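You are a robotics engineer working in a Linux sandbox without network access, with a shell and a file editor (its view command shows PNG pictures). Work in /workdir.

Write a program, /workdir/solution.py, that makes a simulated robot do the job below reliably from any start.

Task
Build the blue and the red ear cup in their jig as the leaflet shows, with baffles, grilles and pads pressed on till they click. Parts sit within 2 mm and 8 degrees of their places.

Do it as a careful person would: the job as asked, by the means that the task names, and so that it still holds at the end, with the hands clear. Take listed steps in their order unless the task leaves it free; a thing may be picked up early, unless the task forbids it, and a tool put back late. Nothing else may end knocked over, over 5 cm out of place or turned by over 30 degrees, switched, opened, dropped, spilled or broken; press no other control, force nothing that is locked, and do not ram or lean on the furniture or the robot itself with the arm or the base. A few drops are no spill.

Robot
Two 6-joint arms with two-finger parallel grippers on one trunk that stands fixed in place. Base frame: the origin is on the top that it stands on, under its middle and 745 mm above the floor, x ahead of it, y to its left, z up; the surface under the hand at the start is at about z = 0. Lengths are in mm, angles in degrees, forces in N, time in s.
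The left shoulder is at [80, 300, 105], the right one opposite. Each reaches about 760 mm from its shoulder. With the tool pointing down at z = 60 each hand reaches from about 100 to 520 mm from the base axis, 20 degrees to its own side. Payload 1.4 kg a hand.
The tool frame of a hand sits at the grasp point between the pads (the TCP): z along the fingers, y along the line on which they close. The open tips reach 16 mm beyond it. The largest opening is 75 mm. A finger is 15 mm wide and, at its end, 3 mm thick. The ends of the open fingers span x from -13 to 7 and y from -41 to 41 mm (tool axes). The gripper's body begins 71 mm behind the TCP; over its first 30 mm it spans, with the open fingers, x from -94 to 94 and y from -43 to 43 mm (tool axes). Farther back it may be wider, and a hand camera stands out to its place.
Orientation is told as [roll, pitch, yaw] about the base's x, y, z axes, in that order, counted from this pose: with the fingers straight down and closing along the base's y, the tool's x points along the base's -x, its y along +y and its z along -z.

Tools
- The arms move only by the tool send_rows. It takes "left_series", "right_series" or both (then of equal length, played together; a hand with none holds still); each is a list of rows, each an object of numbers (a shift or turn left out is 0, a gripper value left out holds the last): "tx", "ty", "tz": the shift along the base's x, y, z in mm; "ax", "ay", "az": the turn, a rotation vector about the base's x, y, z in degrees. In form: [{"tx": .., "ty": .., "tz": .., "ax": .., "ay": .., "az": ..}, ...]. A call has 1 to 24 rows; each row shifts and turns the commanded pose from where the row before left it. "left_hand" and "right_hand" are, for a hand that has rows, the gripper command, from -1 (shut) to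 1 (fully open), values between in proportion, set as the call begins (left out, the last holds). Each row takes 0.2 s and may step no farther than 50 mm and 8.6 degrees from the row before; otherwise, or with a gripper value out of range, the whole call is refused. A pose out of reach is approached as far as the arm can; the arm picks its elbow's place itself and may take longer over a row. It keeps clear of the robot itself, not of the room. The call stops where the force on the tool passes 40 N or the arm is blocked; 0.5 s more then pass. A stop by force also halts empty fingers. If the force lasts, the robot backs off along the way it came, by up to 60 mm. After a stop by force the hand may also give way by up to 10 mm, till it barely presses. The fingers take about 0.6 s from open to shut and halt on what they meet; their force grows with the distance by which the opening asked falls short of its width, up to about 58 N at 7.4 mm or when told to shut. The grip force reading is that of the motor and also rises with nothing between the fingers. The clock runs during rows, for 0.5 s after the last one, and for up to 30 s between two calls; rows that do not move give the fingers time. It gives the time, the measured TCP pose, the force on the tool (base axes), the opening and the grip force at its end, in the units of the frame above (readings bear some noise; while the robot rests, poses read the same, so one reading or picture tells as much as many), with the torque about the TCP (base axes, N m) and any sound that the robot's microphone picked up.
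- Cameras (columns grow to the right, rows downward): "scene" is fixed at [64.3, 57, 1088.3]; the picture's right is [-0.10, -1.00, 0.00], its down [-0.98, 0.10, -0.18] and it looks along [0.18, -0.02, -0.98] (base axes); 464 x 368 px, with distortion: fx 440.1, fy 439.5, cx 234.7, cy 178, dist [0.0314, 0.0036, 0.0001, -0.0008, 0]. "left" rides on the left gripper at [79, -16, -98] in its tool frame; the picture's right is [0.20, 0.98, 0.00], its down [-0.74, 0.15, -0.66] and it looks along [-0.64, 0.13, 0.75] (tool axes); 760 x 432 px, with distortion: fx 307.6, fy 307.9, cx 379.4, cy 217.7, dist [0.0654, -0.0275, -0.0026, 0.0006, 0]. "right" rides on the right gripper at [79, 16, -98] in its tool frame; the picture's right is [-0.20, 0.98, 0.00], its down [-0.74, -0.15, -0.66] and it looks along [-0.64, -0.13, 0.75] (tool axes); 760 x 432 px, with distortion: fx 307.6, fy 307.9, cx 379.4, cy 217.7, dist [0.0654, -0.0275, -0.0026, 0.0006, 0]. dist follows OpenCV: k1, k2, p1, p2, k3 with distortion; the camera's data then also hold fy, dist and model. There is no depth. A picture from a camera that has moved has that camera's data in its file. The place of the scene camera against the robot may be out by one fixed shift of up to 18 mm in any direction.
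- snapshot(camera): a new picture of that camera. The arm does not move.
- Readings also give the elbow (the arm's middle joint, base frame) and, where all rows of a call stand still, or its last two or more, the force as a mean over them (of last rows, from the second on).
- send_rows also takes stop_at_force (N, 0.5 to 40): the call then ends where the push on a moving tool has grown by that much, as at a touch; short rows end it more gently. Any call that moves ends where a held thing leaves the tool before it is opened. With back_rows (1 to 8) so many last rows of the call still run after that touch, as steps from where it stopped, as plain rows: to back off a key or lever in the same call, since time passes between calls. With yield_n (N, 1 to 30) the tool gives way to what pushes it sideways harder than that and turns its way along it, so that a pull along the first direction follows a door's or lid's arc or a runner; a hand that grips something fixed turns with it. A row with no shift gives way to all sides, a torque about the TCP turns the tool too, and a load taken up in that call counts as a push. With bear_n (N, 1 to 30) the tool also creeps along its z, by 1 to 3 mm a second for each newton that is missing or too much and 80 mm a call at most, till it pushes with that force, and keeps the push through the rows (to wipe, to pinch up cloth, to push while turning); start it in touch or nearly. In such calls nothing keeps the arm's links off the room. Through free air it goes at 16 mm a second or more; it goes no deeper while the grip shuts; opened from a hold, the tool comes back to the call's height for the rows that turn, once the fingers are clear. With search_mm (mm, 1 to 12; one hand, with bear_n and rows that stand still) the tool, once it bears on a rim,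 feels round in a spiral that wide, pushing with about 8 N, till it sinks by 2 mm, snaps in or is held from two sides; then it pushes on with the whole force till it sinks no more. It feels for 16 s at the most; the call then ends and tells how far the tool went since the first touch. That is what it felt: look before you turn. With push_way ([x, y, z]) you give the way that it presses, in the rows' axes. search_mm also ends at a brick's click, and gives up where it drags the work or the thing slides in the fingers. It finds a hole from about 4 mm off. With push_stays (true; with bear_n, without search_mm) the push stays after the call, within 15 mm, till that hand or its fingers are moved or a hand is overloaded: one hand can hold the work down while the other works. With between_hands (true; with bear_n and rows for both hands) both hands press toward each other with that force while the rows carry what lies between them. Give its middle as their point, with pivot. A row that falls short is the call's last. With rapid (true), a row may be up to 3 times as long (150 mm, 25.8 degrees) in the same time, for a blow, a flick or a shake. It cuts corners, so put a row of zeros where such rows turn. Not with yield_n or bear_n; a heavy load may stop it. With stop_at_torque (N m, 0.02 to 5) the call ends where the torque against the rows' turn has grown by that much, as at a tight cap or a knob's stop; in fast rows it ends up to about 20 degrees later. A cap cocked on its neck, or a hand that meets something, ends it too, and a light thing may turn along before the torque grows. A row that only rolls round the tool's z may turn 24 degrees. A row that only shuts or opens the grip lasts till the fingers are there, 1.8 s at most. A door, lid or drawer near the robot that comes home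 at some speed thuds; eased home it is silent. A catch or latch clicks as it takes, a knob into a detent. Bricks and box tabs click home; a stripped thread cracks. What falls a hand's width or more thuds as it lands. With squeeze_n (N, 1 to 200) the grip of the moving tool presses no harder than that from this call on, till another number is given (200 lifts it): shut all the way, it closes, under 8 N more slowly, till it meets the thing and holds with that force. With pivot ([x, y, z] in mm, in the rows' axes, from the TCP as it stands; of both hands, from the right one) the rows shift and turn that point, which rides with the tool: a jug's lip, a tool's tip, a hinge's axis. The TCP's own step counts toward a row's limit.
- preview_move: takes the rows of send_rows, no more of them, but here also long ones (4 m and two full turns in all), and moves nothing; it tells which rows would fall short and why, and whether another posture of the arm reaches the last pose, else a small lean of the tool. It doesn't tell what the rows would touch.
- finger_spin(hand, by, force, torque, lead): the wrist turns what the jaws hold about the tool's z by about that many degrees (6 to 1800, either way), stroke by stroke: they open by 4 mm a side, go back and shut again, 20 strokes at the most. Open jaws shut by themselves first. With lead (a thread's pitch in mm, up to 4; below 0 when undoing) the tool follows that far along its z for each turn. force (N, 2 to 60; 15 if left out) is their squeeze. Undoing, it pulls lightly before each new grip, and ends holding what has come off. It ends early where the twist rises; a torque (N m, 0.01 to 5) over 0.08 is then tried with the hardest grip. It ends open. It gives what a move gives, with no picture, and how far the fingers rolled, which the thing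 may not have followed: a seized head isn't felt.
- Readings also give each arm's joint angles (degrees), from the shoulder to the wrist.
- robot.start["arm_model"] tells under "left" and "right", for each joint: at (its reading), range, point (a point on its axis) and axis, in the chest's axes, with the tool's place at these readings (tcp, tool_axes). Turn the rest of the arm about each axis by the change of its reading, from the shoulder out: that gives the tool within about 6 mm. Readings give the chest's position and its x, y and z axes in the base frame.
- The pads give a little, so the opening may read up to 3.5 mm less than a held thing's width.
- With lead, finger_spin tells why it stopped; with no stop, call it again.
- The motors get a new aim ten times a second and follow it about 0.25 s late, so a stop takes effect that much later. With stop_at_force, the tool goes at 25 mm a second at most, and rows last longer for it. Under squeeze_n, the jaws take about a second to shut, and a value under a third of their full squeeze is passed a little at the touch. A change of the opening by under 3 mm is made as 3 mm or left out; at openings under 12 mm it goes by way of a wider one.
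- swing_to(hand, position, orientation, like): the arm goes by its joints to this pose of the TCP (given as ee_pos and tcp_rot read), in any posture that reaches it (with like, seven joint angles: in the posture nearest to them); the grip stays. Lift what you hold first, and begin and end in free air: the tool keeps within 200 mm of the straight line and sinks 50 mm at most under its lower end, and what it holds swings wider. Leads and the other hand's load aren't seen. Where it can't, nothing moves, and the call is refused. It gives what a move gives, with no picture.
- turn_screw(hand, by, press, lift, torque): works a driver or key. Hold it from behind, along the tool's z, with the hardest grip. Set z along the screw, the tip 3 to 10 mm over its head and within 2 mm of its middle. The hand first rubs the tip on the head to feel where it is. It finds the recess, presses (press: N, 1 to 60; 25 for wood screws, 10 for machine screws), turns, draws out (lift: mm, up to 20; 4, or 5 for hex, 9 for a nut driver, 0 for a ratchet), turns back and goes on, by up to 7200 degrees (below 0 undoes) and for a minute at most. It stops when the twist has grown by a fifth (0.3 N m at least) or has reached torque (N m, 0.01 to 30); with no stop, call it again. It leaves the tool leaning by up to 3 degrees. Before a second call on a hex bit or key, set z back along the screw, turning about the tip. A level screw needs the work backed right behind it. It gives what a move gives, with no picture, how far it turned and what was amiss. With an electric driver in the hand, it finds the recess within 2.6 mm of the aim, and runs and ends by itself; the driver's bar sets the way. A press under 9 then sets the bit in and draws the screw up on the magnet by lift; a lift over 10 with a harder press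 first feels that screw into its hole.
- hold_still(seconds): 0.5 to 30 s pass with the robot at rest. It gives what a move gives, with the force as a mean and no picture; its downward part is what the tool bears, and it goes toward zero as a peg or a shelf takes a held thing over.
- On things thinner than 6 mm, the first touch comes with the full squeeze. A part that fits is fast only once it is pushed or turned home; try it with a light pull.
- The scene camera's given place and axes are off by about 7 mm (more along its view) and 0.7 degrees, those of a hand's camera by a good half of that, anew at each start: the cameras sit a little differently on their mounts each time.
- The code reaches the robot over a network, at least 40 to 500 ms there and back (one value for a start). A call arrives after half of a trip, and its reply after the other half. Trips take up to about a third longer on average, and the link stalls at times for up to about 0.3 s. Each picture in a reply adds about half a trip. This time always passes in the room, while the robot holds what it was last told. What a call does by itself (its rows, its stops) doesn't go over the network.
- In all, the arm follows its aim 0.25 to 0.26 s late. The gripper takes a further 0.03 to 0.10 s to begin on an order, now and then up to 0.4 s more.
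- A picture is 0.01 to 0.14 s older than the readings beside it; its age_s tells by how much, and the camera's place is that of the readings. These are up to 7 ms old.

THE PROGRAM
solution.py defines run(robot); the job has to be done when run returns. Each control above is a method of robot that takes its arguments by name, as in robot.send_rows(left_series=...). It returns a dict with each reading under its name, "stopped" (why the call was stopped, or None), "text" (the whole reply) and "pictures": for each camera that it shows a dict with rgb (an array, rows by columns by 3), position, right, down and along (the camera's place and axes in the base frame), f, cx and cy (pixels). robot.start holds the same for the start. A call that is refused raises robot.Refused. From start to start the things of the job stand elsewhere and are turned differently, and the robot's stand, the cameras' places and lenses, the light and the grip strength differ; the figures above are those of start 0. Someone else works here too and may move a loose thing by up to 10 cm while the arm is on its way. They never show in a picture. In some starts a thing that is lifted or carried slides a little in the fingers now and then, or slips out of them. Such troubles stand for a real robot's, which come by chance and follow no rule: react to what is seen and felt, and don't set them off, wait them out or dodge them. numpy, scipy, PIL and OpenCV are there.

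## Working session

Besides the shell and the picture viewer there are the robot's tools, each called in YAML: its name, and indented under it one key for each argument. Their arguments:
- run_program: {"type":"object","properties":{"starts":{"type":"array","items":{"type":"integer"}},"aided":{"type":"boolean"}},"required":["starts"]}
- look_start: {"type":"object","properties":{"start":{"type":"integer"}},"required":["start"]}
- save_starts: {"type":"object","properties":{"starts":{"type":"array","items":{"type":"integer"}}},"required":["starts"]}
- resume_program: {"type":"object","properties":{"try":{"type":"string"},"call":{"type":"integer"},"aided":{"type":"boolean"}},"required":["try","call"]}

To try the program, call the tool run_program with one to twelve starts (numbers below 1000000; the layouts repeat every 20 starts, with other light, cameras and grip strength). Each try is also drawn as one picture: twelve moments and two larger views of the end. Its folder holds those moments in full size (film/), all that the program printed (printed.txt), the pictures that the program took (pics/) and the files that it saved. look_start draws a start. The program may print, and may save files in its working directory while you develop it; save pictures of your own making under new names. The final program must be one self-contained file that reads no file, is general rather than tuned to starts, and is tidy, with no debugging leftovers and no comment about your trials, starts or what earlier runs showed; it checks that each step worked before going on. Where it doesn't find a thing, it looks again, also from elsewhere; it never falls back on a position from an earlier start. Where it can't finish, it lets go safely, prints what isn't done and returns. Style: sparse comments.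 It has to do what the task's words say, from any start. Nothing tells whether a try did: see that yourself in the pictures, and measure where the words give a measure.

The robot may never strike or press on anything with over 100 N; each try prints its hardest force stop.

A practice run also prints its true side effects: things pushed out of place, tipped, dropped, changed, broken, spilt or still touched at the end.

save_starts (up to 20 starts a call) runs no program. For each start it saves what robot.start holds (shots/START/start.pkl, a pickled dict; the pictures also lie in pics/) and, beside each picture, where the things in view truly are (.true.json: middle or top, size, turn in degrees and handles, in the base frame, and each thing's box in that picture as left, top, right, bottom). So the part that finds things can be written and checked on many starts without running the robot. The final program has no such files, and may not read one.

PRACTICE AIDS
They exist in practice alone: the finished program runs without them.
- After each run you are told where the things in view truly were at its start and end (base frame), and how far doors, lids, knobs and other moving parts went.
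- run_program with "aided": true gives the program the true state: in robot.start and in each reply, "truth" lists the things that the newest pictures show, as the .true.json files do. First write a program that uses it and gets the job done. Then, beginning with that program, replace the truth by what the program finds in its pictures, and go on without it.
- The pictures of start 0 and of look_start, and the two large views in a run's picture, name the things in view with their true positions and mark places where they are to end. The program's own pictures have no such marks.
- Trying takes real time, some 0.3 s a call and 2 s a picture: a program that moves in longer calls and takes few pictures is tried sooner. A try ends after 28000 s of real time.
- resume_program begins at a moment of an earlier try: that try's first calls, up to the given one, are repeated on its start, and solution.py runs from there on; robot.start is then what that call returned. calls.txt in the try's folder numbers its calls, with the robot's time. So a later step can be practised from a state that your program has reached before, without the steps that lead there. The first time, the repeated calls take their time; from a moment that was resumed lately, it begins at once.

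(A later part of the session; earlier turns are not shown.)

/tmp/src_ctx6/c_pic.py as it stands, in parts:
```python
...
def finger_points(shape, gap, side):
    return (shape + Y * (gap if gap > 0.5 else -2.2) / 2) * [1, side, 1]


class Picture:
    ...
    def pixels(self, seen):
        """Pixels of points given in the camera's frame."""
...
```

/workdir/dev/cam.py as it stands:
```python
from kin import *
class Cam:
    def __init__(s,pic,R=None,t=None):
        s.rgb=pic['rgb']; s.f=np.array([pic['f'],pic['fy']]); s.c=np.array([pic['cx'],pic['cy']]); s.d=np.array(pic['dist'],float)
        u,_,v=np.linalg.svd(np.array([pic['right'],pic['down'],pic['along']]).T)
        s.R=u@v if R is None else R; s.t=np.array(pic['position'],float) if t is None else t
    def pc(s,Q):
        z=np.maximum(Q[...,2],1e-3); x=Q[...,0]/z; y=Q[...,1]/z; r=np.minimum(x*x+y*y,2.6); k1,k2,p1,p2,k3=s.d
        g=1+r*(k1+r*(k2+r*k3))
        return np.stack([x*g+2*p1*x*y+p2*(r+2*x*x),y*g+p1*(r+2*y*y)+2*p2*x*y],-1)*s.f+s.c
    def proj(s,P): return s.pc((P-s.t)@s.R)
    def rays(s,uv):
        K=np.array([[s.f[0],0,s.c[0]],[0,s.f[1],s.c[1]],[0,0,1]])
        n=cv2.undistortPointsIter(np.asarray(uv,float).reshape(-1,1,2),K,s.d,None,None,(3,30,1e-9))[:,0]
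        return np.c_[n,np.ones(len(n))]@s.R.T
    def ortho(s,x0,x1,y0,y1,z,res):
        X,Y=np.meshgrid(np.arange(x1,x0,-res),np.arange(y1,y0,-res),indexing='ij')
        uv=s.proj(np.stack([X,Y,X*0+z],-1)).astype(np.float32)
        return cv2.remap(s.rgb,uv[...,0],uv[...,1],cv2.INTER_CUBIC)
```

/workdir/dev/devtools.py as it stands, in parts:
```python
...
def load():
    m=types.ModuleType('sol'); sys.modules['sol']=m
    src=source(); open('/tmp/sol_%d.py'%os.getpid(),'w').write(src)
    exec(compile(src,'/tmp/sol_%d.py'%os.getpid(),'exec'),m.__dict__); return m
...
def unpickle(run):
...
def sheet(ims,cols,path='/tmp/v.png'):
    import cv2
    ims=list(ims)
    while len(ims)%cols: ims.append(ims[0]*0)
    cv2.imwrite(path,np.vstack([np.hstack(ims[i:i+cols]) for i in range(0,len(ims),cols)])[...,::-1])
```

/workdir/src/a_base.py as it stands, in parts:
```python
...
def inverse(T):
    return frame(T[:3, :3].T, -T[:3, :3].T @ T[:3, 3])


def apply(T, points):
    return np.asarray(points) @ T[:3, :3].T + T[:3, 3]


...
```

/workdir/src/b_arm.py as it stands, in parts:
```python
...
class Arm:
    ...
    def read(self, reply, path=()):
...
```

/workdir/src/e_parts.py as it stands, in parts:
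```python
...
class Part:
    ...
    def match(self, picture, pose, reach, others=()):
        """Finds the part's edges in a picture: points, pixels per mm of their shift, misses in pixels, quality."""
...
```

```bash
cd /workdir && sed -n 251,272p runs/027_start52/log.txt | cut -c1-170; echo ...; sed -n 925,941p runs/027_start52/log.txt | cut -c1-170; echo ...; sed -n 1284,1297p runs/027_start52/log.txt | cut -c1-170;  echo ...; sed -n 1488,1498p runs/027_start49/log.txt | cut -c1-170; sed -n 1527,1545p runs/027_start49/log.txt | cut -c1-330
cat > /tmp/a.py <<'E'
import sys; sys.path.insert(0,'dev')
import devtools, numpy as np
np.set_printoptions(precision=1,suppress=True,linewidth=200)
m=devtools.load()
for run,ts in(('027_start52',(230,245,590,612,745,760)),('027_start49',())):
    d=devtools.unpickle(run); print(d['bench'].arms[0].limits, d['bench'].arms[0].foot)
    import re
    L=open(f'runs/{run}/log.txt').read().split('\n'); n=-1
    for i,l in enumerate(L):
        if re.match(r'\s+\d+s ',l): n+=1
        if 'TROUBLE the' in l:
            s=d['sends'][n]; print(run,i,s[0],s[1],s[3])
E
python /tmp/a.py
```

```text
[172] plan shell blue [539. 174.  13.] 2.2 ('left', np.int64(60), 4)
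    205s r n14 tip [ 269.3 -317.   121.9] F [ 4.6 -0.4  2.4] gap 45.8  
    206s r n3 tip [ 256.4 -334.7  124.1] F [5.  0.6 2.4] gap 45.8  
[175] go right [ 257. -335.  140.] 12.706921802016595 15
[175] go left [538. 174.  71.] -4.13031461315569 False
[175] go left [538. 174.  61.] 1.1212809293921282 False
    210s l n13 tip [536.6 173.7  38.3] F [-3.6  1.1  1.5] gap 70.1 {'left_hand': 0.8666666666666667} 
[177] go left [538. 174.  51.] 4.806725471572335 11
  pic 49 left
  sight shell pic 49 agr 0.96 at [540.3 173.7  12.8] tilt 0.4 moved [ 1.8 -0.4 -0.2] TRUE [538.0, 175.0, 12.0] t0 y-63.0
    211s l n3 tip [549.2 172.5  37.5] F [-10.1   1.3  -1.2] gap 70.1  
  pic 50 left
  sight shell pic 50 agr 0.95 at [540.3 174.9  13.1] tilt 0.3 moved [-0.1  1.1  0.3] TRUE [538.0, 175.0, 12.0] t0 y-63.0
    212s l n4 tip [538.1 175.1   9.3] F [12.1 -2.9  1.6] gap 70.1  
    213s l n2 tip [539.9 175.1  13.1] F [ 5.1 -1.   0.7] gap 70.1  
[180] settle left 1 [ 0.58  0.28  0.4  -0.05 -0.51 -0.07]
[180] miss [-0.6 -0.3 -0.4  0.1  0.5  0.1]
    215s l n7 tip [541.7 174.1  18. ] F [11.5 -2.3  4.5] gap 54.4 {'squeeze_n': 20, 'left_hand': -1.0} 
[181] gripped shell 56 54.4
[181] TROUBLE the left arm does not reach that far
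    217s l n4 tip [554.  170.5  64.1] F [-2.  -0.4 -2.4] gap 54.4  
    220s l n11 tip [365.2 360.   41.1] F [ 0.4 -0.4  2. ] gap 54.4  
...
  sight baffle pic 116 agr 0.92 at [296.8 -82.4  34.6] tilt 0.2 moved [ 0.1 -0.   0.1] TRUE [296.0, -82.0, 36.0] t1 y-133.0
  sight baffle pic 116 agr 0.96 at [296.1 -82.   35.2] tilt 1.1 moved [-0.5  0.4  0.7] TRUE [296.0, -82.0, 36.0] t1 y-133.0
[506] held [-0.1  0.  -0.1 -0.   0.1  0. ] [1.05 0.96]
[506] sunk baffle 0 [-0.15  0.99  1.67] 0.1
    555s l n4 tip [297.1 -83.2  30.4] F [-2.2  1.2 -1.5] gap 61.4 {'left_hand': 0.6533333333333333} 
    557s l n6 tip [297.5 -84.5  52.2] F [-6.8 10.  -2.4] gap 61.4  
  pic 117 left
[509] anchor 153 0.73 [ 1.22  0.34  0.26 -0.03 -0.01  0.1 ]
  sight shell pic 117 agr 0.86 at [296.6 -82.6  20.5] tilt 0.0 moved [-0.3  0.8 -0.2] TRUE [297.0, -82.0, 20.0] t0 y179.0
  sight baffle pic 117 agr 0.89 at [296.7 -83.5  33.6] tilt 0.4 moved [-0.1 -0.1  0.7] TRUE [296.0, -82.0, 34.0] t0 y-133.0
  sight baffle pic 117 agr 0.91 at [296.6 -83.4  33.8] tilt 0.7 moved [-0.1 -0.1 -1.1] TRUE [296.0, -82.0, 34.0] t0 y-133.0
  sight baffle pic 117 agr 0.88 at [296.6 -83.3  33.8] tilt 0.6 moved [-0.  -1.  -0.8] TRUE [296.0, -82.0, 34.0] t0 y-133.0
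[509] rests baffle [-0.1  -0.14  0.72] 0.4 0.17 0.69 0
[509] TROUBLE the left arm does not reach that far
    559s l n3 tip [297.8 -87.   60.3] F [-3.4  6.5 -1.4] gap 61.4  
[510] plan baffle blue [297. -83.  34.] 0.3 ('right', np.int64(90), 4)
    563s l n14 tip [294.5 307.6 129.8] F [4.2 0.1 3.6] gap 61.4  
...
[755] settle left 3 [ 0.04 -0.41 -0.02 -0.59 -0.26  0.24]
[755] miss [-0.   0.4  0.   0.6  0.3 -0.2]
    762s l n7 tip [147.6 -10.2   8.8] F [-0.9  1.7 -0.4] gap 38.1 {'squeeze_n': 30, 'left_hand': -1.0} 
[757] gripped driver 40 38.1
    764s l n5 tip [148.8 -10.9  30.6] F [-1.5 -1.5 -3.7] gap 38.1  
  pic 150 left
  sight driver pic 150 agr 0.96 at [149.9  -8.5  27.2] tilt 0.6 moved [ 0.3 -0.1  0.1] TRUE [150.0, -6.0, 28.0] t0 y32.0
  sight driver pic 150 agr 0.97 at [149.9  -8.5  27.3] tilt 0.6 moved [ 0.3 -0.1  0.1] TRUE [150.0, -6.0, 28.0] t0 y32.0
[759] held [-0.1  0.3 -0.  -0.   0.   0. ] [1.09 0.97]
[759] go left [ 295. -184.   83.] -99.0 False
[759] go left [ 295. -184.   75.] -99.0 False
[759] TROUBLE there is no clear way to the red cup
    766s l n6 tip [148.8 -10.3  61.1] F [ 0.4 -0.3 -3.9] gap 38.1  
    770s l n16 tip [370.1 301.5  33.8] F [-0.9 -0.4  1.6] gap 38.1  
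...
    938s r n2 tip [298.6  62.1  48. ] F [-1.2 -3.6 -0.7] gap 26.4  
[857] settle right 9 [-1.17  1.7  -0.95 -0.25 -0.1   0.7 ]
    940s r n5 tip [298.9  62.2  48. ] F [-2.1 -3.7  3.8] gap 26.4  
[860] dipped 0.01 [-2.1 -3.7  3.8]
    942s r n6 tip [299.1  62.2  47.5] F [ 0.9  1.1 10.9] gap 26.4  
[864] press 5 [ 1.6 -1.6  2.   0.2  0.  -0.7] [ 0.9  1.1 10.9]
    944s r n6 tip [299.4  62.1  46.8] F [ 1.   2.6 16.2] gap 26.4  ['heard: snap']
[868] press 10 [ 1.9 -1.8  1.3  0.3 -0.1 -0.7] [ 1.   2.6 16.2]
    945s r n5 tip [299.2  61.9  46.3] F [-0.5 -0.3  0.7] gap 26.4  
[871] TROUBLE the right arm does not reach that far
    947s r n4 tip [298.8  61.5  61. ] F [ -7.1 -10.1  -4.3] gap 26.4  
[888] plan pad blue [184. 294.   8.] 3.1 ('left', np.int64(285), 4)
    968s l n12 tip [186.1 291.4  47.2] F [-0.7 -3.2  3.8] gap 71.5 {'left_hand': 0.9199999999999999} 
[890] go left [183. 294.  62.] 19.576076359882407 10
  pic 174 left
  sight pad pic 174 agr 0.76 at [185.7 290.4   7.9] tilt 1.4 moved [ 2.1 -3.7 -0.5] TRUE [183.0, 291.0, 8.0] t0 y68.0
    969s l n5 tip [185.9 292.5  46.4] F [-0.3 -1.3  2.9] gap 71.5  ["left hand out of reach, approached as far as the arm can: row 1 (row 1: the arm would meet the robot's body; short by 6.0 mm and 1.0 degrees)"]
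[892] regained left [0. 0. 0.] [-0.09 -0.1   0.01 -0.01 -0.1  -0.09]
[892] TROUBLE the left arm was stopped (out of reach)
    971s l n4 tip [185.9 292.   60.9] F [ 0.  -1.  -2.8] gap 71.5  
[929] plan pad blue [186. 290.   8.] 6.6 ('left', np.int64(300), 0)
    1012s l n6 tip [185.4 291.9  45.2] F [-1.8 -1.7  1.4] gap 71.5 {'left_hand': 0.9199999999999999} 
[952] go left [185. 291.  61.] 21.114669694468503 4
  pic 175 left
  sight pad pic 175 agr 0.87 at [186.  291.8   8.5] tilt 2.3 moved [0.5 1.3 0.5] TRUE [183.0, 291.0, 8.0] t0 y68.0
    1014s l n5 tip [187.  291.   24.5] F [4.3 0.7 1.7] gap 71.5  
  pic 176 left
  sight pad pic 176 agr 0.76 at [186.  291.1   8.7] tilt 2.7 moved [ 0.1 -0.6  0.2] TRUE [183.0, 291.0, 8.0] t0 y68.0
    1016s l n4 tip [186.2 289.9   8.3] F [0.4 2.4 3.1] gap 71.5  
    1017s l n2 tip [189.6 290.9   5.5] F [ 1.4  0.6 -0.4] gap 71.5  
[[-148.  -88.    2.  -88.    2. -118.]
 [ 173.  118.  175.   88.  178.  118.]] [ 60. 300.   0.]
027_start52 269 left [11.8 58.9 37.5 80.3 94.3 70.4] [11.9 58.7 37.1 80.3 94.3 70.4]
027_start52 937 left [59.1 46.2 52.9 71.3 90.3  0.2] [59.2 45.1 53.7 70.6 90.2  0.1]
027_start52 1294 left [ 73.7   2.2 118.1  35.   83.5 -17.8] [ 73.9   3.3 119.2  33.9  83.5 -17.8]
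027_start52 1337 left [  0.7  -2.2 123.2  34.5  91.6  -0.3] [  0.6  -1.5 124.7  33.4  91.5  -0.3]
027_start52 1378 left [  0.5  -2.3 123.2  34.2  91.4  -1.1] [  0.5  -1.3 124.2  33.5  91.4  -1. ]
[[-148.  -88.    2.  -88.    2. -118.]
 [ 173.  118.  175.   88.  178.  118.]] [ 60. 300.   0.]
027_start49 1496 right [56.  49.7 47.7 81.3 87.9  1. ] [56.1 49.7 47.7 81.5 87.8  1. ]
027_start49 1533 left [ 18.4 -27.5 145.5  61.6  86.6 -63.2] [ 18.  -28.8 140.3  67.6  87.6 -63. ]
```

```bash
cd /workdir && sed -n 1355,1396p runs/027_start50/log.txt | cut -c1-170; sed -n 590,610p runs/027_start50/log.txt | cut -c1-170; cat > /tmp/a.py <<'E'
import glob,re,numpy as np
num=lambda s:[float(x) for x in re.findall(r'-?\d+\.?\d*(?:e-?\d+)?',s)]
for run in sorted(glob.glob('runs/02[4-7]*')):
    L=open(run+'/log.txt').read().split('\n'); S=[]; out=[]
    for i,l in enumerate(L):
        if re.match(r'\s+\d+s ',l):
            v=num(l.split('tip')[1]); S.append((i,np.array(v[:3]),np.array(v[3:6]),v[6],'squeeze' in l))
    for k,s in enumerate(S[:-1]):
        if s[4]:
            kind=L[s[0]+1].split()[2]; w=float(L[s[0]+1].split()[3])
            out.append('%s:%.1f/%.1f/%.0f/%.0f/%.1f'%(kind[:2],np.linalg.norm((s[1]-S[k-1][1])[:2]),(s[1]-S[k-1][1])[2],(S[k+1][1]-s[1])[2],S[k+1][2][2],s[3]-w))
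    print(run[5:],' '.join(out))
E
python /tmp/a.py
```

```text
[884] anchor 174 0.8 [-0.51  0.53  0.33  0.03  0.02  0.11]
  sight shell pic 163 agr 0.77 at [297.1 -88.1  22.5] tilt 0.0 moved [-0.1 -0.7 -0.3] TRUE [297.0, -88.0, 20.0] t0 y68.0
  sight driver pic 163 agr 0.67 at [297.5 -86.9  36.3] tilt 0.1 moved [0.2 0.5 0.3] TRUE [296.0, -87.0, 37.0] t4 y-28.0
  sight driver pic 163 agr 0.93 at [297.4 -86.8  36.8] tilt 3.8 moved [-0.1  0.3 -1.1] TRUE [296.0, -87.0, 37.0] t4 y-28.0
  sight driver pic 163 agr 0.93 at [297.5 -86.8  36.7] tilt 3.7 moved [-0.4  0.2 -0.4] TRUE [296.0, -87.0, 37.0] t4 y-28.0
[884] rests driver [-0.14  0.28  0.87] 3.8 -0.31 2.36 0
    1044s r n8 tip [298.7 -87.9  63.4] F [5.1 3.7 0.8] gap 26.5  ['stops so far: 1, the hardest at 40 N']
[886] go right [297. -87.  79.] 23.555295963175553 6
  pic 164 right
[886] anchor 150 0.82 [ 0.24 -0.29  0.21  0.18 -0.11  0.14]
  sight shell pic 164 agr 0.91 at [297.  -88.   22.7] tilt 0.0 moved [-0.3 -0.7 -0.1] TRUE [297.0, -88.0, 20.0] t0 y68.0
  sight driver pic 164 agr 0.79 at [297.8 -87.2  36.2] tilt 0.4 moved [0.5 0.1 0.3] TRUE [296.0, -87.0, 37.0] t4 y-28.0
  sight driver pic 164 agr 0.92 at [297.7 -87.2  36.6] tilt 3.6 moved [ 0.1 -0.1 -1.3] TRUE [296.0, -87.0, 37.0] t4 y-28.0
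  sight driver pic 164 agr 0.93 at [297.8 -87.3  36.5] tilt 3.5 moved [ 0.4 -0.4 -0.3] TRUE [296.0, -87.0, 37.0] t4 y-28.0
[886] rests driver [ 0.22 -0.11  0.53] 3.5 -0.38 1.8 0
[886] TROUBLE a driver does not sit well in the red cup
[887] plan driver red [298. -87.  36.] 0.5 ('right', np.int64(0), 4)
    1048s r n8 tip [297.9 -86.9  79.8] F [-5.4 -5.3 -2.5] gap 54.5 {'right_hand': 0.43999999999999995} ['stops so far: 1, the hardest at 40 N']
[889] go right [299. -87.  96.] 15.806915283626424 6
  pic 165 right
  sight driver pic 165 agr 0.99 at [296.7 -87.2  36.1] tilt 3.5 moved [-1.1  0.1 -0.4] TRUE [296.0, -87.0, 37.0] t4 y-28.0
    1051s r n6 tip [298.4 -86.8  50.7] F [-0.4 -0.4  3.1] gap 54.5  ['stops so far: 1, the hardest at 40 N']
  pic 166 right
  sight driver pic 166 agr 0.89 at [297.3 -86.6  36.3] tilt 3.2 moved [0.7 0.6 0.2] TRUE [296.0, -87.0, 37.0] t4 y-28.0
    1053s r n3 tip [298.3 -85.6  43.7] F [ 0.1 -0.5  2.1] gap 54.5  ['stops so far: 1, the hardest at 40 N']
    1054s r n2 tip [298.1 -86.2  38.7] F [1.3 0.6 0.5] gap 54.5  ['stops so far: 1, the hardest at 40 N']
    1056s r n2 tip [297.9 -85.9  38.8] F [1.1 1.6 1.2] gap 54.5  ['stops so far: 1, the hardest at 40 N']
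    1057s r n2 tip [297.7 -86.1  38.8] F [-0.9 -1.  -0.9] gap 54.5  ['stops so far: 1, the hardest at 40 N']
    1058s r n2 tip [297.8 -86.   38.7] F [ 0.3  0.3 -0.4] gap 54.5  ['stops so far: 1, the hardest at 40 N']
    1059s r n2 tip [297.9 -86.2  38.7] F [ 0.9  1.  -0.5] gap 54.5  ['stops so far: 1, the hardest at 40 N']
    1060s r n2 tip [298.3 -86.8  38.9] F [1.3 1.3 0.1] gap 54.5  ['stops so far: 1, the hardest at 40 N']
    1062s r n2 tip [297.8 -86.3  38.8] F [-0.7 -0.8 -0.2] gap 54.5  ['stops so far: 1, the hardest at 40 N']
    1063s r n2 tip [298.3 -87.4  38.4] F [0.4 0.7 0.2] gap 54.5  ['stops so far: 1, the hardest at 40 N']
    1064s r n2 tip [298.1 -87.   38.5] F [1.6 1.1 0.7] gap 54.5  ['stops so far: 1, the hardest at 40 N']
[913] settle right 9 [-0.33  0.85 -0.88  0.66 -0.35 -0.  ]
[913] miss [ 0.3 -0.9  0.9 -0.7  0.4  0. ]
    1066s r n7 tip [296.8 -86.3  39.2] F [1.3 2.6 1.4] gap 46.4 {'squeeze_n': 30, 'right_hand': -1.0} ['stops so far: 1, the hardest at 40 N']
[917] gripped driver 40 46.4
[917] TROUBLE a driver is not where it was
    1068s r n4 tip [296.4 -86.4  39.4] F [-0.9 -0.9 -1. ] gap 52.4 {'right_hand': 0.3973333333333333} ['stops so far: 1, the hardest at 40 N']
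    1070s r n5 tip [296.1 -86.1  59. ] F [-0.3  0.9 -2.8] gap 52.4  ['stops so far: 1, the hardest at 40 N']
    1073s r n4 tip [297.4 -86.3 131.7] F [-4.1 -5.1 -2.5] gap 0.0 {'right_hand': -1.0} ['stops so far: 1, the hardest at 40 N']
  pic 89 left
  sight lens pic 89 agr 0.35 at [206.8 -57.2  33.4] tilt 26.4 moved [ 0.1 -0.  -0.1] TRUE [207.0, -56.0, 33.0] t26 y-85.0
  sight lens pic 89 agr 0.61 at [206.4 -58.2  34.7] tilt 23.2 moved [ 0.  -1.1  1.1] TRUE [207.0, -56.0, 33.0] t26 y-85.0
  sight lens pic 89 agr 0.39 at [208.6 -60.3  32.9] tilt 24.2 moved [ 1.  -0.9  2.4] TRUE [207.0, -56.0, 33.0] t26 y-85.0
  sight lens pic 89 agr 0.77 at [206.2 -57.1  34.6] tilt 16.6 moved [-0.3  0.1  1.7] TRUE [207.0, -56.0, 33.0] t26 y-85.0
  sight lens pic 89 agr 0.30 at [207.6 -57.   33.3] tilt 38.0 moved [ 0.6  0.5 -0.7] TRUE [207.0, -56.0, 33.0] t26 y-85.0
  sight lens pic 89 agr 0.73 at [206.7 -57.3  35.3] tilt 6.9 moved [0.  0.  3.1] TRUE [207.0, -56.0, 33.0] t26 y-85.0
  sight lens pic 89 agr 0.35 at [208.1 -58.   35.4] tilt 52.5 moved [1.2 0.2 1. ] TRUE [207.0, -56.0, 33.0] t26 y-85.0
  sight lens pic 89 agr 0.16 at [208.9 -62.4  29.1] tilt 26.6 moved [ 0.3 -0.4  1.7] TRUE [207.0, -56.0, 33.0] t26 y-85.0
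[395] slid [-0.9 -0.2 -0.2 -1.2 -9.8  2. ] [0.48 0.61 0.34 0.74 0.27 0.67 0.29 0.06]
    523s l n4 tip [208.9 -59.8  10.9] F [-3.8  4.9  0.2] gap 16.6  
    524s l n2 tip [208.5 -57.5   5.4] F [ 1.1 -2.6 -0.4] gap 16.6  
[397] settle left 1 [ 0.67 -1.97  0.41 -0.4  -0.06 -0.18]
    526s l n5 tip [208.9 -57.5   5.4] F [-4.4  7.5  5.6] gap 16.6  
[399] dipped 0.03 [-4.4  7.5  5.6]
    528s l n4 tip [207.4 -58.1   5.5] F [-1.   0.9 -0.3] gap 23.6 {'left_hand': -0.36} 
    530s l n8 tip [206.3 -57.4  42.2] F [-1.2  0.  -3.6] gap 23.6  
  pic 90 left
  sight lens pic 90 agr 0.23 at [207.5 -54.    8. ] tilt 27.2 moved [-0.4  1.4 -0.6] TRUE [205.0, -49.0, 5.0] t0 y-80.0
[401] TROUBLE a lens is not where it was
    533s l n5 tip [206.5 -56.9  61.2] F [ 0.9  1.1 -4.9] gap 23.6  
025_start41 sh:0.5/0.0/21/-4/-1.3 sh:0.2/0.0/24/-4/-1.3 le:0.0/0.1/16/-4/-2.0 le:0.5/0.9/23/-3/-2.3 bo:0.3/0.9/21/-4/-0.8 bo:0.0/0.0/18/-4/-0.8 ba:0.0/0.0/21/-4/-1.0 ba:0.1/0.0/20/-4/-1.3 dr:0.0/0.1/19/-4/-1.6 dr:0.1/-0.2/20/-3/-1.3 gr:0.3/0.0/22/-4/-1.5 gr:0.1/0.1/22/-4/-1.5 gr:0.0/0.0/22/-3/-1.2 pa:0.3/1.2/22/-2/-0.7 pa:0.1/0.1/22/-4/-1.0
025_start42 sh:0.1/0.0/19/-3/-0.9 dr:0.1/0.0/21/-4/-1.1 sh:0.1/0.1/23/-3/-0.9 le:0.0/0.1/18/-3/-0.8 le:0.1/0.1/22/-4/-1.8 bo:0.2/0.0/22/-3/-1.1 bo:0.3/-0.1/20/-3/-0.8 ba:0.2/0.0/22/-3/-0.9 ba:0.0/0.0/20/-4/-1.2 dr:0.2/-0.1/26/-2/-1.7 dr:0.1/0.2/20/-3/-1.1 gr:0.2/-0.1/20/-4/-1.8 gr:0.1/0.1/22/-4/-1.8 gr:0.2/0.1/22/-4/-1.1 pa:0.0/-0.1/22/-4/-0.9 pa:0.1/0.1/22/-3/-0.9
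025_start43 sh:0.1/0.0/23/-3/-1.3 sh:0.6/0.2/24/-1/-1.3 le:0.2/0.1/20/-2/-0.9 le:0.2/0.2/20/-3/-1.7 bo:0.1/0.0/22/-4/0.4 bo:0.0/0.2/18/-2/0.0 bo:0.0/0.0/21/-4/-0.8 ba:0.2/0.0/21/-4/-1.3 ba:0.7/0.0/22/-4/-1.3 dr:0.0/-0.1/22/-3/-1.6 dr:0.5/0.0/19/-4/-1.2
025_start44 sh:0.4/0.1/22/-3/-1.4 sh:0.5/0.1/18/-4/-0.9 le:0.0/0.1/25/-4/-1.1 le:0.4/0.5/22/-3/-1.4 bo:0.1/0.1/20/-3/0.1 bo:0.1/0.1/22/-4/0.1 bo:0.5/-0.1/24/-3/-0.3 ba:1.0/0.2/21/-4/-1.7 ba:0.1/-0.1/21/-4/-0.9 dr:0.2/0.1/21/-4/-1.0 dr:0.3/0.2/19/-3/-1.0 gr:0.4/0.0/22/-3/-1.6
026_start45 sh:0.2/-0.1/16/-1/-1.5 sh:0.6/0.0/22/-4/-1.1 bo:0.1/0.1/20/-3/-0.9 sh:0.2/0.0/22/-4/-1.1 le:0.6/0.8/22/-4/-2.0 le:0.9/0.8/23/-3/-1.8 bo:0.1/0.0/18/-4/-1.0 bo:0.3/0.1/22/-4/-1.2 ba:0.5/0.1/20/-4/-1.3 ba:0.5/0.1/22/-4/-0.8 dr:0.6/0.1/20/-3/-1.6 dr:0.1/0.0/19/-3/-0.9 gr:0.1/0.0/23/-4/-1.7 gr:0.9/0.1/22/-3/-1.2 pa:0.3/0.1/19/-2/-0.3 pa:0.1/0.0/23/-4/-0.5
026_start46 sh:0.1/0.0/20/-1/-1.5 bo:0.5/0.5/20/-3/-1.0 sh:0.1/0.0/18/-3/-1.0 le:0.2/0.2/20/-3/-1.5 le:0.1/0.0/20/-3/-1.0 bo:0.1/-0.1/21/-4/-1.0 bo:0.2/0.0/17/-4/-1.0 ba:0.4/-0.1/20/-4/-1.0 ba:0.4/-0.2/19/-3/-1.2 dr:0.4/0.0/22/-4/-1.2 dr:0.1/0.0/21/-4/-1.0 dr:0.1/0.0/22/-4/-1.0 gr:0.2/0.0/21/-4/-1.2 gr:0.1/0.0/21/-4/-1.5 pa:0.5/0.1/20/-4/-0.5 pa:0.2/0.1/23/-3/-0.5
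026_start47 sh:0.1/0.1/19/-3/-1.4 sh:0.2/0.2/21/-3/-1.4 le:0.2/0.0/17/-4/-1.1 le:0.2/0.2/19/-4/-1.6 bo:0.1/0.0/18/-3/-1.0 bo:0.1/0.0/24/-4/-0.9 ba:0.1/0.0/19/-3/-1.7 ba:0.1/0.0/20/-4/-0.9 dr:0.8/0.3/20/-2/-1.3 dr:0.1/0.0/23/-3/-1.0 dr:0.1/0.0/23/-4/-1.5 gr:0.1/-0.1/23/-3/-1.6 gr:0.6/0.1/19/-4/-1.3 pa:0.5/0.1/19/-3/-0.8 pa:0.1/0.0/22/-3/-0.8
026_start48 sh:0.3/0.1/21/-3/-1.3 sh:0.3/-0.2/19/-3/-0.9 sh:0.3/0.1/23/-3/-0.6
027_start49 dr:0.2/0.0/23/-4/-1.1 sh:0.2/0.1/21/-3/-1.0 pa:0.2/0.2/18/-3/-0.6 sh:0.1/0.1/24/-4/-0.8 le:0.1/-0.1/19/-3/-1.2 le:1.4/-0.1/19/-4/-1.2 bo:0.1/0.0/26/-2/-0.8 bo:1.3/0.2/19/-3/-0.8 ba:0.3/0.1/20/-3/-1.3 ba:0.0/0.0/19/-3/-1.3 dr:0.3/-0.1/20/-4/-1.1 dr:0.3/-0.1/21/-3/-1.6 gr:0.0/0.0/21/-4/-1.1 gr:0.1/0.0/23/-3/-1.6 pa:0.9/0.8/22/-3/-0.9 pa:0.5/0.2/21/-4/-0.6
027_start50 bo:0.2/0.1/21/-3/-0.9 le:6.8/0.1/1/-19/-2.9 sh:0.4/0.1/20/-3/-1.1 dr:0.8/0.2/24/-4/-1.1 sh:0.3/0.1/23/-3/-0.9 le:0.2/0.1/21/-5/-1.3 le:0.2/0.1/24/-3/-1.4 le:0.0/0.0/22/-3/-1.1 bo:0.2/0.0/23/-4/-0.9 bo:0.1/0.0/24/-3/-0.9 ba:0.1/0.1/22/-3/-0.9 ba:0.2/0.1/22/-3/-1.3 dr:0.4/-0.1/21/-3/-1.8 dr:0.1/-0.1/22/-3/-1.1 dr:1.5/0.7/0/-1/6.4
027_start51 dr:0.2/0.0/21/-4/-1.9 sh:0.1/0.1/18/-4/-1.4 dr:0.1/0.2/19/-3/-1.6 sh:0.2/0.0/18/-4/-1.1 le:0.1/0.1/23/-4/-0.9 le:0.2/-0.1/21/-3/-1.8 bo:0.1/-0.2/24/-4/-0.7 bo:0.4/0.3/21/-3/-1.0 ba:0.3/0.1/21/-4/-1.4 ba:0.1/-0.1/21/-4/-0.8 dr:0.0/0.1/20/-4/-1.6 dr:0.1/0.1/21/-4/-1.6 gr:0.4/0.0/20/-3/-1.5 gr:0.1/-0.1/22/-5/-1.5 pa:0.1/0.0/22/-3/-1.3 pa:0.1/0.0/22/-4/-1.0
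027_start52 dr:0.4/-0.1/21/-4/-1.0 sh:2.1/4.9/46/-2/-1.6 sh:0.1/-0.1/22/-5/-1.6 sh:0.0/-0.1/19/-3/-0.6 le:0.1/0.1/18/-4/-1.0 le:0.1/0.0/23/-4/-1.4 bo:0.2/0.1/17/-5/-0.8 bo:0.1/0.3/24/-3/-0.8 ba:0.0/0.0/22/-4/-1.3 ba:0.0/0.0/18/-4/-0.6 ba:0.2/0.0/19/-4/-1.3 dr:0.3/0.0/16/-4/-1.3 dr:0.4/0.0/22/-4/-1.9 dr:0.2/0.0/20/-4/-1.9 dr:0.1/-0.1/23/-4/-1.6
```

```bash
cd /workdir && cat > /tmp/a.py <<'E'
import glob,re,numpy as np
num=lambda s:[float(x) for x in re.findall(r'-?\d+\.?\d*(?:e-?\d+)?',s)]
TOP={'baffle':36.9,'grille':44.4,'pad':53.9}
for run in sorted(glob.glob('runs/02[4-7]*')):
    L=open(run+'/log.txt').read().split('\n'); out=[]; kind=None; S=[]
    for i,l in enumerate(L):
        w=l.split()
        if len(w)>2 and w[1]=='plan': kind=w[2]
        if re.match(r'\s+\d+s ',l):
            v=num(l.split('tip')[1]); S.append((w[1],v[2],v[5]))
            if len(S)>2 and '] press' in L[i-1] and '] press' not in L[i+1] and kind in TOP: out.append('%s%s:%.1f'%(kind[:2],w[1],v[2]-TOP[kind]))
        if len(w)>2 and w[1]=='sunk' and w[2]=='driver': out.append('dr%s:%.1f(h%.1f)'%(S[-1][0],S[-1][1]-36.9-.45,num(l.split('driver')[1])[3]))
    print(run[5:],' '.join(out))
E
python /tmp/a.py
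```

```text
025_start41 bal:2.7 bar:2.9 drl:7.4(h4.2) drl:6.9(h3.8) drl:6.9(h3.7) drl:6.9(h3.7) drl:7.9(h3.3) drr:2.9(h2.6) grl:3.5 grr:4.5 grr:3.2 pal:2.8 par:2.8
025_start42 bal:2.4 bar:2.0 drl:2.9(h0.9) drr:2.3(h3.4) grl:2.8 grr:2.0 par:1.7 par:1.7
025_start43 bal:2.4 bar:1.5 drl:2.7(h2.9) drr:2.4(h2.8)
025_start44 bal:2.4 bar:1.7 drl:2.9(h2.9) drr:1.9(h2.8)
026_start45 bal:3.0 bar:1.8 drl:3.9(h0.3) drl:2.4(h3.4) grl:2.9 grr:2.5 pal:2.7 par:1.9
026_start46 bal:2.6 bar:2.5 drr:2.9(h3.4) drr:2.4(h3.7) drr:2.3(h3.7) drr:2.4(h3.8) drr:2.7(h4.0) drr:2.7(h3.7) drr:2.7(h3.8) drr:2.4(h3.8) drr:2.7(h3.9) drr:2.8(h4.0) drr:2.9(h4.0) drr:2.5(h4.0) drr:2.8(h3.9) drr:2.7(h4.0) drr:3.0(h4.6) drr:2.4(h3.6) drr:2.4(h3.5) drr:2.3(h3.6) drr:2.5(h3.6) drr:2.9(h3.8) drr:2.4(h3.6) drr:2.5(h3.6) drr:2.7(h3.5) drr:2.9(h3.8) drr:2.9(h3.8) drr:2.9(h3.5) drr:2.5(h3.4) grl:3.0 grr:2.9 pal:2.2 par:2.8
026_start47 bal:2.4 bar:2.8 drr:4.2(h1.5) drl:3.3(h4.3) drl:3.2(h4.7) drl:3.2(h4.9) drl:3.4(h5.1) drl:2.9(h4.5) drl:3.2(h4.5) drl:3.4(h4.6) drl:3.0(h4.9) drl:3.3(h4.9) drl:3.2(h4.7) drl:3.5(h4.9) drl:3.3(h4.8) drl:3.4(h4.9) drl:3.7(h5.2) drl:2.8(h3.1) grl:3.0 grr:3.5 pal:2.2 pal:2.1
026_start48 
027_start49 bal:3.0 bar:2.1 drl:2.9(h3.4) drr:2.0(h2.4) grl:3.1 grr:1.9 pal:2.5 pal:2.5
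027_start50 bal:1.9 bar:1.7 drl:1.6(h2.0) drr:1.8(h2.0)
027_start51 bal:2.9 bar:1.9 drl:2.7(h3.1) drr:2.3(h3.0) grl:2.8 grr:2.7 pal:2.3 par:2.1
027_start52 bar:2.3 bar:1.6 drl:1.8(h2.0)
```

```bash
cd /workdir && grep -h "] mount" runs/02[4-7]*/log.txt | sed 's/\[[0-9]*\] mount //' | tr -d '[]' | awk '{n[$1]++; for(i=2;i<=4;i++){s[$1,i]+=$i; q[$1,i]+=$i*$i}} END{for(k in n){printf "%s",k; for(i=2;i<=4;i++) printf " %.1f±%.1f", s[k,i]/n[k], sqrt(q[k,i]/n[k]-(s[k,i]/n[k])^2); print ""}}'; cat dev/z.py; cat dev/fingfit.py | head -40
```

```text
left -0.9±4.2 -0.2±2.8 2.2±2.5
right 1.3±2.6 -0.6±1.7 2.2±5.1
"""z.py RUN idx[:kind].. : zoomed views about the fingertips, with the fitted part of that picture"""
import sys; sys.path.insert(0,'/workdir/dev')
import devtools as D, numpy as np, cv2, glob, os
m=D.load(); run=os.path.basename(sorted(glob.glob(f'/workdir/runs/*{sys.argv[1]}'))[-1]); d=D.unpickle(run); P=d['pics']; ims=[]; S=int(os.environ.get('S',400)); H=float(os.environ.get('H',95))
for a in sys.argv[2:]:
    i,_,kind=a.partition(':'); p=P[int(i)]; s=[s for s in d['sights'] if s[0]==int(i) and s[1]==kind]
    if s:
        s=max(s,key=lambda s:s[4]); part=m.Part(s[1],s[2],p.pose@s[3]); im=D.overlay(m,p,part,S,H)
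    else:
        c=p.pixels(m.apply(m.inverse(p.arm.mount),[0,0,22.])); k=S/2/H
        im=cv2.warpAffine(p.raw,np.array([[k,0,S/2-k*c[0]],[0,k,S/2-k*c[1]]]),(S,S),flags=cv2.INTER_CUBIC); im=((im/255.)**.7*255).astype(np.uint8)
    cv2.putText(im,a,(4,16),0,.55,(255,255,255),2); ims.append(im)
D.sheet(ims,min(len(ims),int(os.environ.get('C',4))))
from cam import *
from scipy.optimize import least_squares
from scipy.ndimage import gaussian_filter1d
np.set_printoptions(precision=2,suppress=True,linewidth=200)
sets={}
def add(key,pics,r,h):
    p=dict(pics[0]); p['rgb']=np.mean([x['rgb'] for x in pics],0).astype(np.float32)
    sets.setdefault(key,[]).append((p,r[h+'_finger_gap']))
for run in('006_start4','006_start0'):
    d=pickle.load(open(f'../runs/{run}/data.pkl','rb'))
    for h in('left','right'):
        S=[s for s in d['shots'] if s['h']==h and s['tag']=='jig']; add((run[-1],h),[s['pic'] for s in S],S[0]['r'],h)
    for s in d['shots']:
        if s['tag']=='leaf': add((run[-1],'right'),[s['pic']],s['r'],'right')
for run in('009_start4','010_start4'):
    d=pickle.load(open(f'../runs/{run}/data.pkl','rb'))
    for s in d['shots']:
        if s['tag']=='own': add(('4','left'),[s['pic']],s['r'],'left')
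d=pickle.load(open(f'../runs/006_start4/data.pkl','rb'))
M={}
for h in('left','right'):
    S=[s for s in d['shots'] if s['h']==h and s['tag']=='jig']
    Rs=[Rm(s['r'][h+'_tcp_rot']).T@Cam(s['pic']).R for s in S]; ts=[Rm(s['r'][h+'_tcp_rot']).T@(s['pic']['position']-s['r'][h+'_ee_pos']) for s in S]
    M[h]=(Rot.from_matrix(Rs).mean().as_matrix(),np.median(ts,0)); print(h,M[h][0].round(4).tolist(),M[h][1])
V0=np.array([[8,19,-43],[7.8,6.4,-11],[6,2.,16],[6,0,16],[-6,0,16],[-44,1.5,-30.]])
NS=[14,8,2,4,20]
G0=[0]
def pts(V,gap):
    if gap<1: gap=G0[0]
    P=[];T=[]
    for s in(1,-1):
        W=(V+[0,gap/2,0])*[1,s,1]
        for i,n in enumerate(NS):
            if gap<30 and i>2: continue
            t=(np.arange(n)+.5)/n*(.8 if i else .7)+(.1 if i else .25)
            P.append(W[i]+t[:,None]*(W[i+1]-W[i]));T.append(np.tile((W[i+1]-W[i])*s,(n,1)))
    return np.vstack(P),np.vstack(T)
keys=list(sets)
def unpack(x):
    G0[0]=x[-1]
```

```bash
cd /workdir && cat > /tmp/a.py <<'E'
import sys; sys.path.insert(0,'dev')
import devtools as D, numpy as np, cv2
m=D.load(); d=D.unpickle('027_start50'); P=d['pics']; ims=[]
for i in (2,49,163,164):
    p=P[i]; T=m.inverse(p.arm.mount); c=p.pixels(m.apply(T,m.finger_points(np.array([0,1.5,14.]),p.gap,1))); k=8; S=400
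    im=cv2.warpAffine(p.raw,np.array([[k,0,S/2-k*c[0]],[0,k,S/2-k*c[1]]]),(S,S),flags=cv2.INTER_CUBIC); im=((im/255.)**.6*255).astype(np.uint8)
    for dz,col in((0,(255,255,0)),(2.3,(255,0,255))):
        for q in p.pixels(m.apply(T,m.finger_points(m.FINGER[2:5]+[0,0,dz],p.gap,1))): cv2.circle(im,tuple(np.int32(k*(q-c)+S/2)),3,col,-1)
    ims.append(im)
D.sheet(ims,4)
E
python /tmp/a.py
```

```text
(no output)
```

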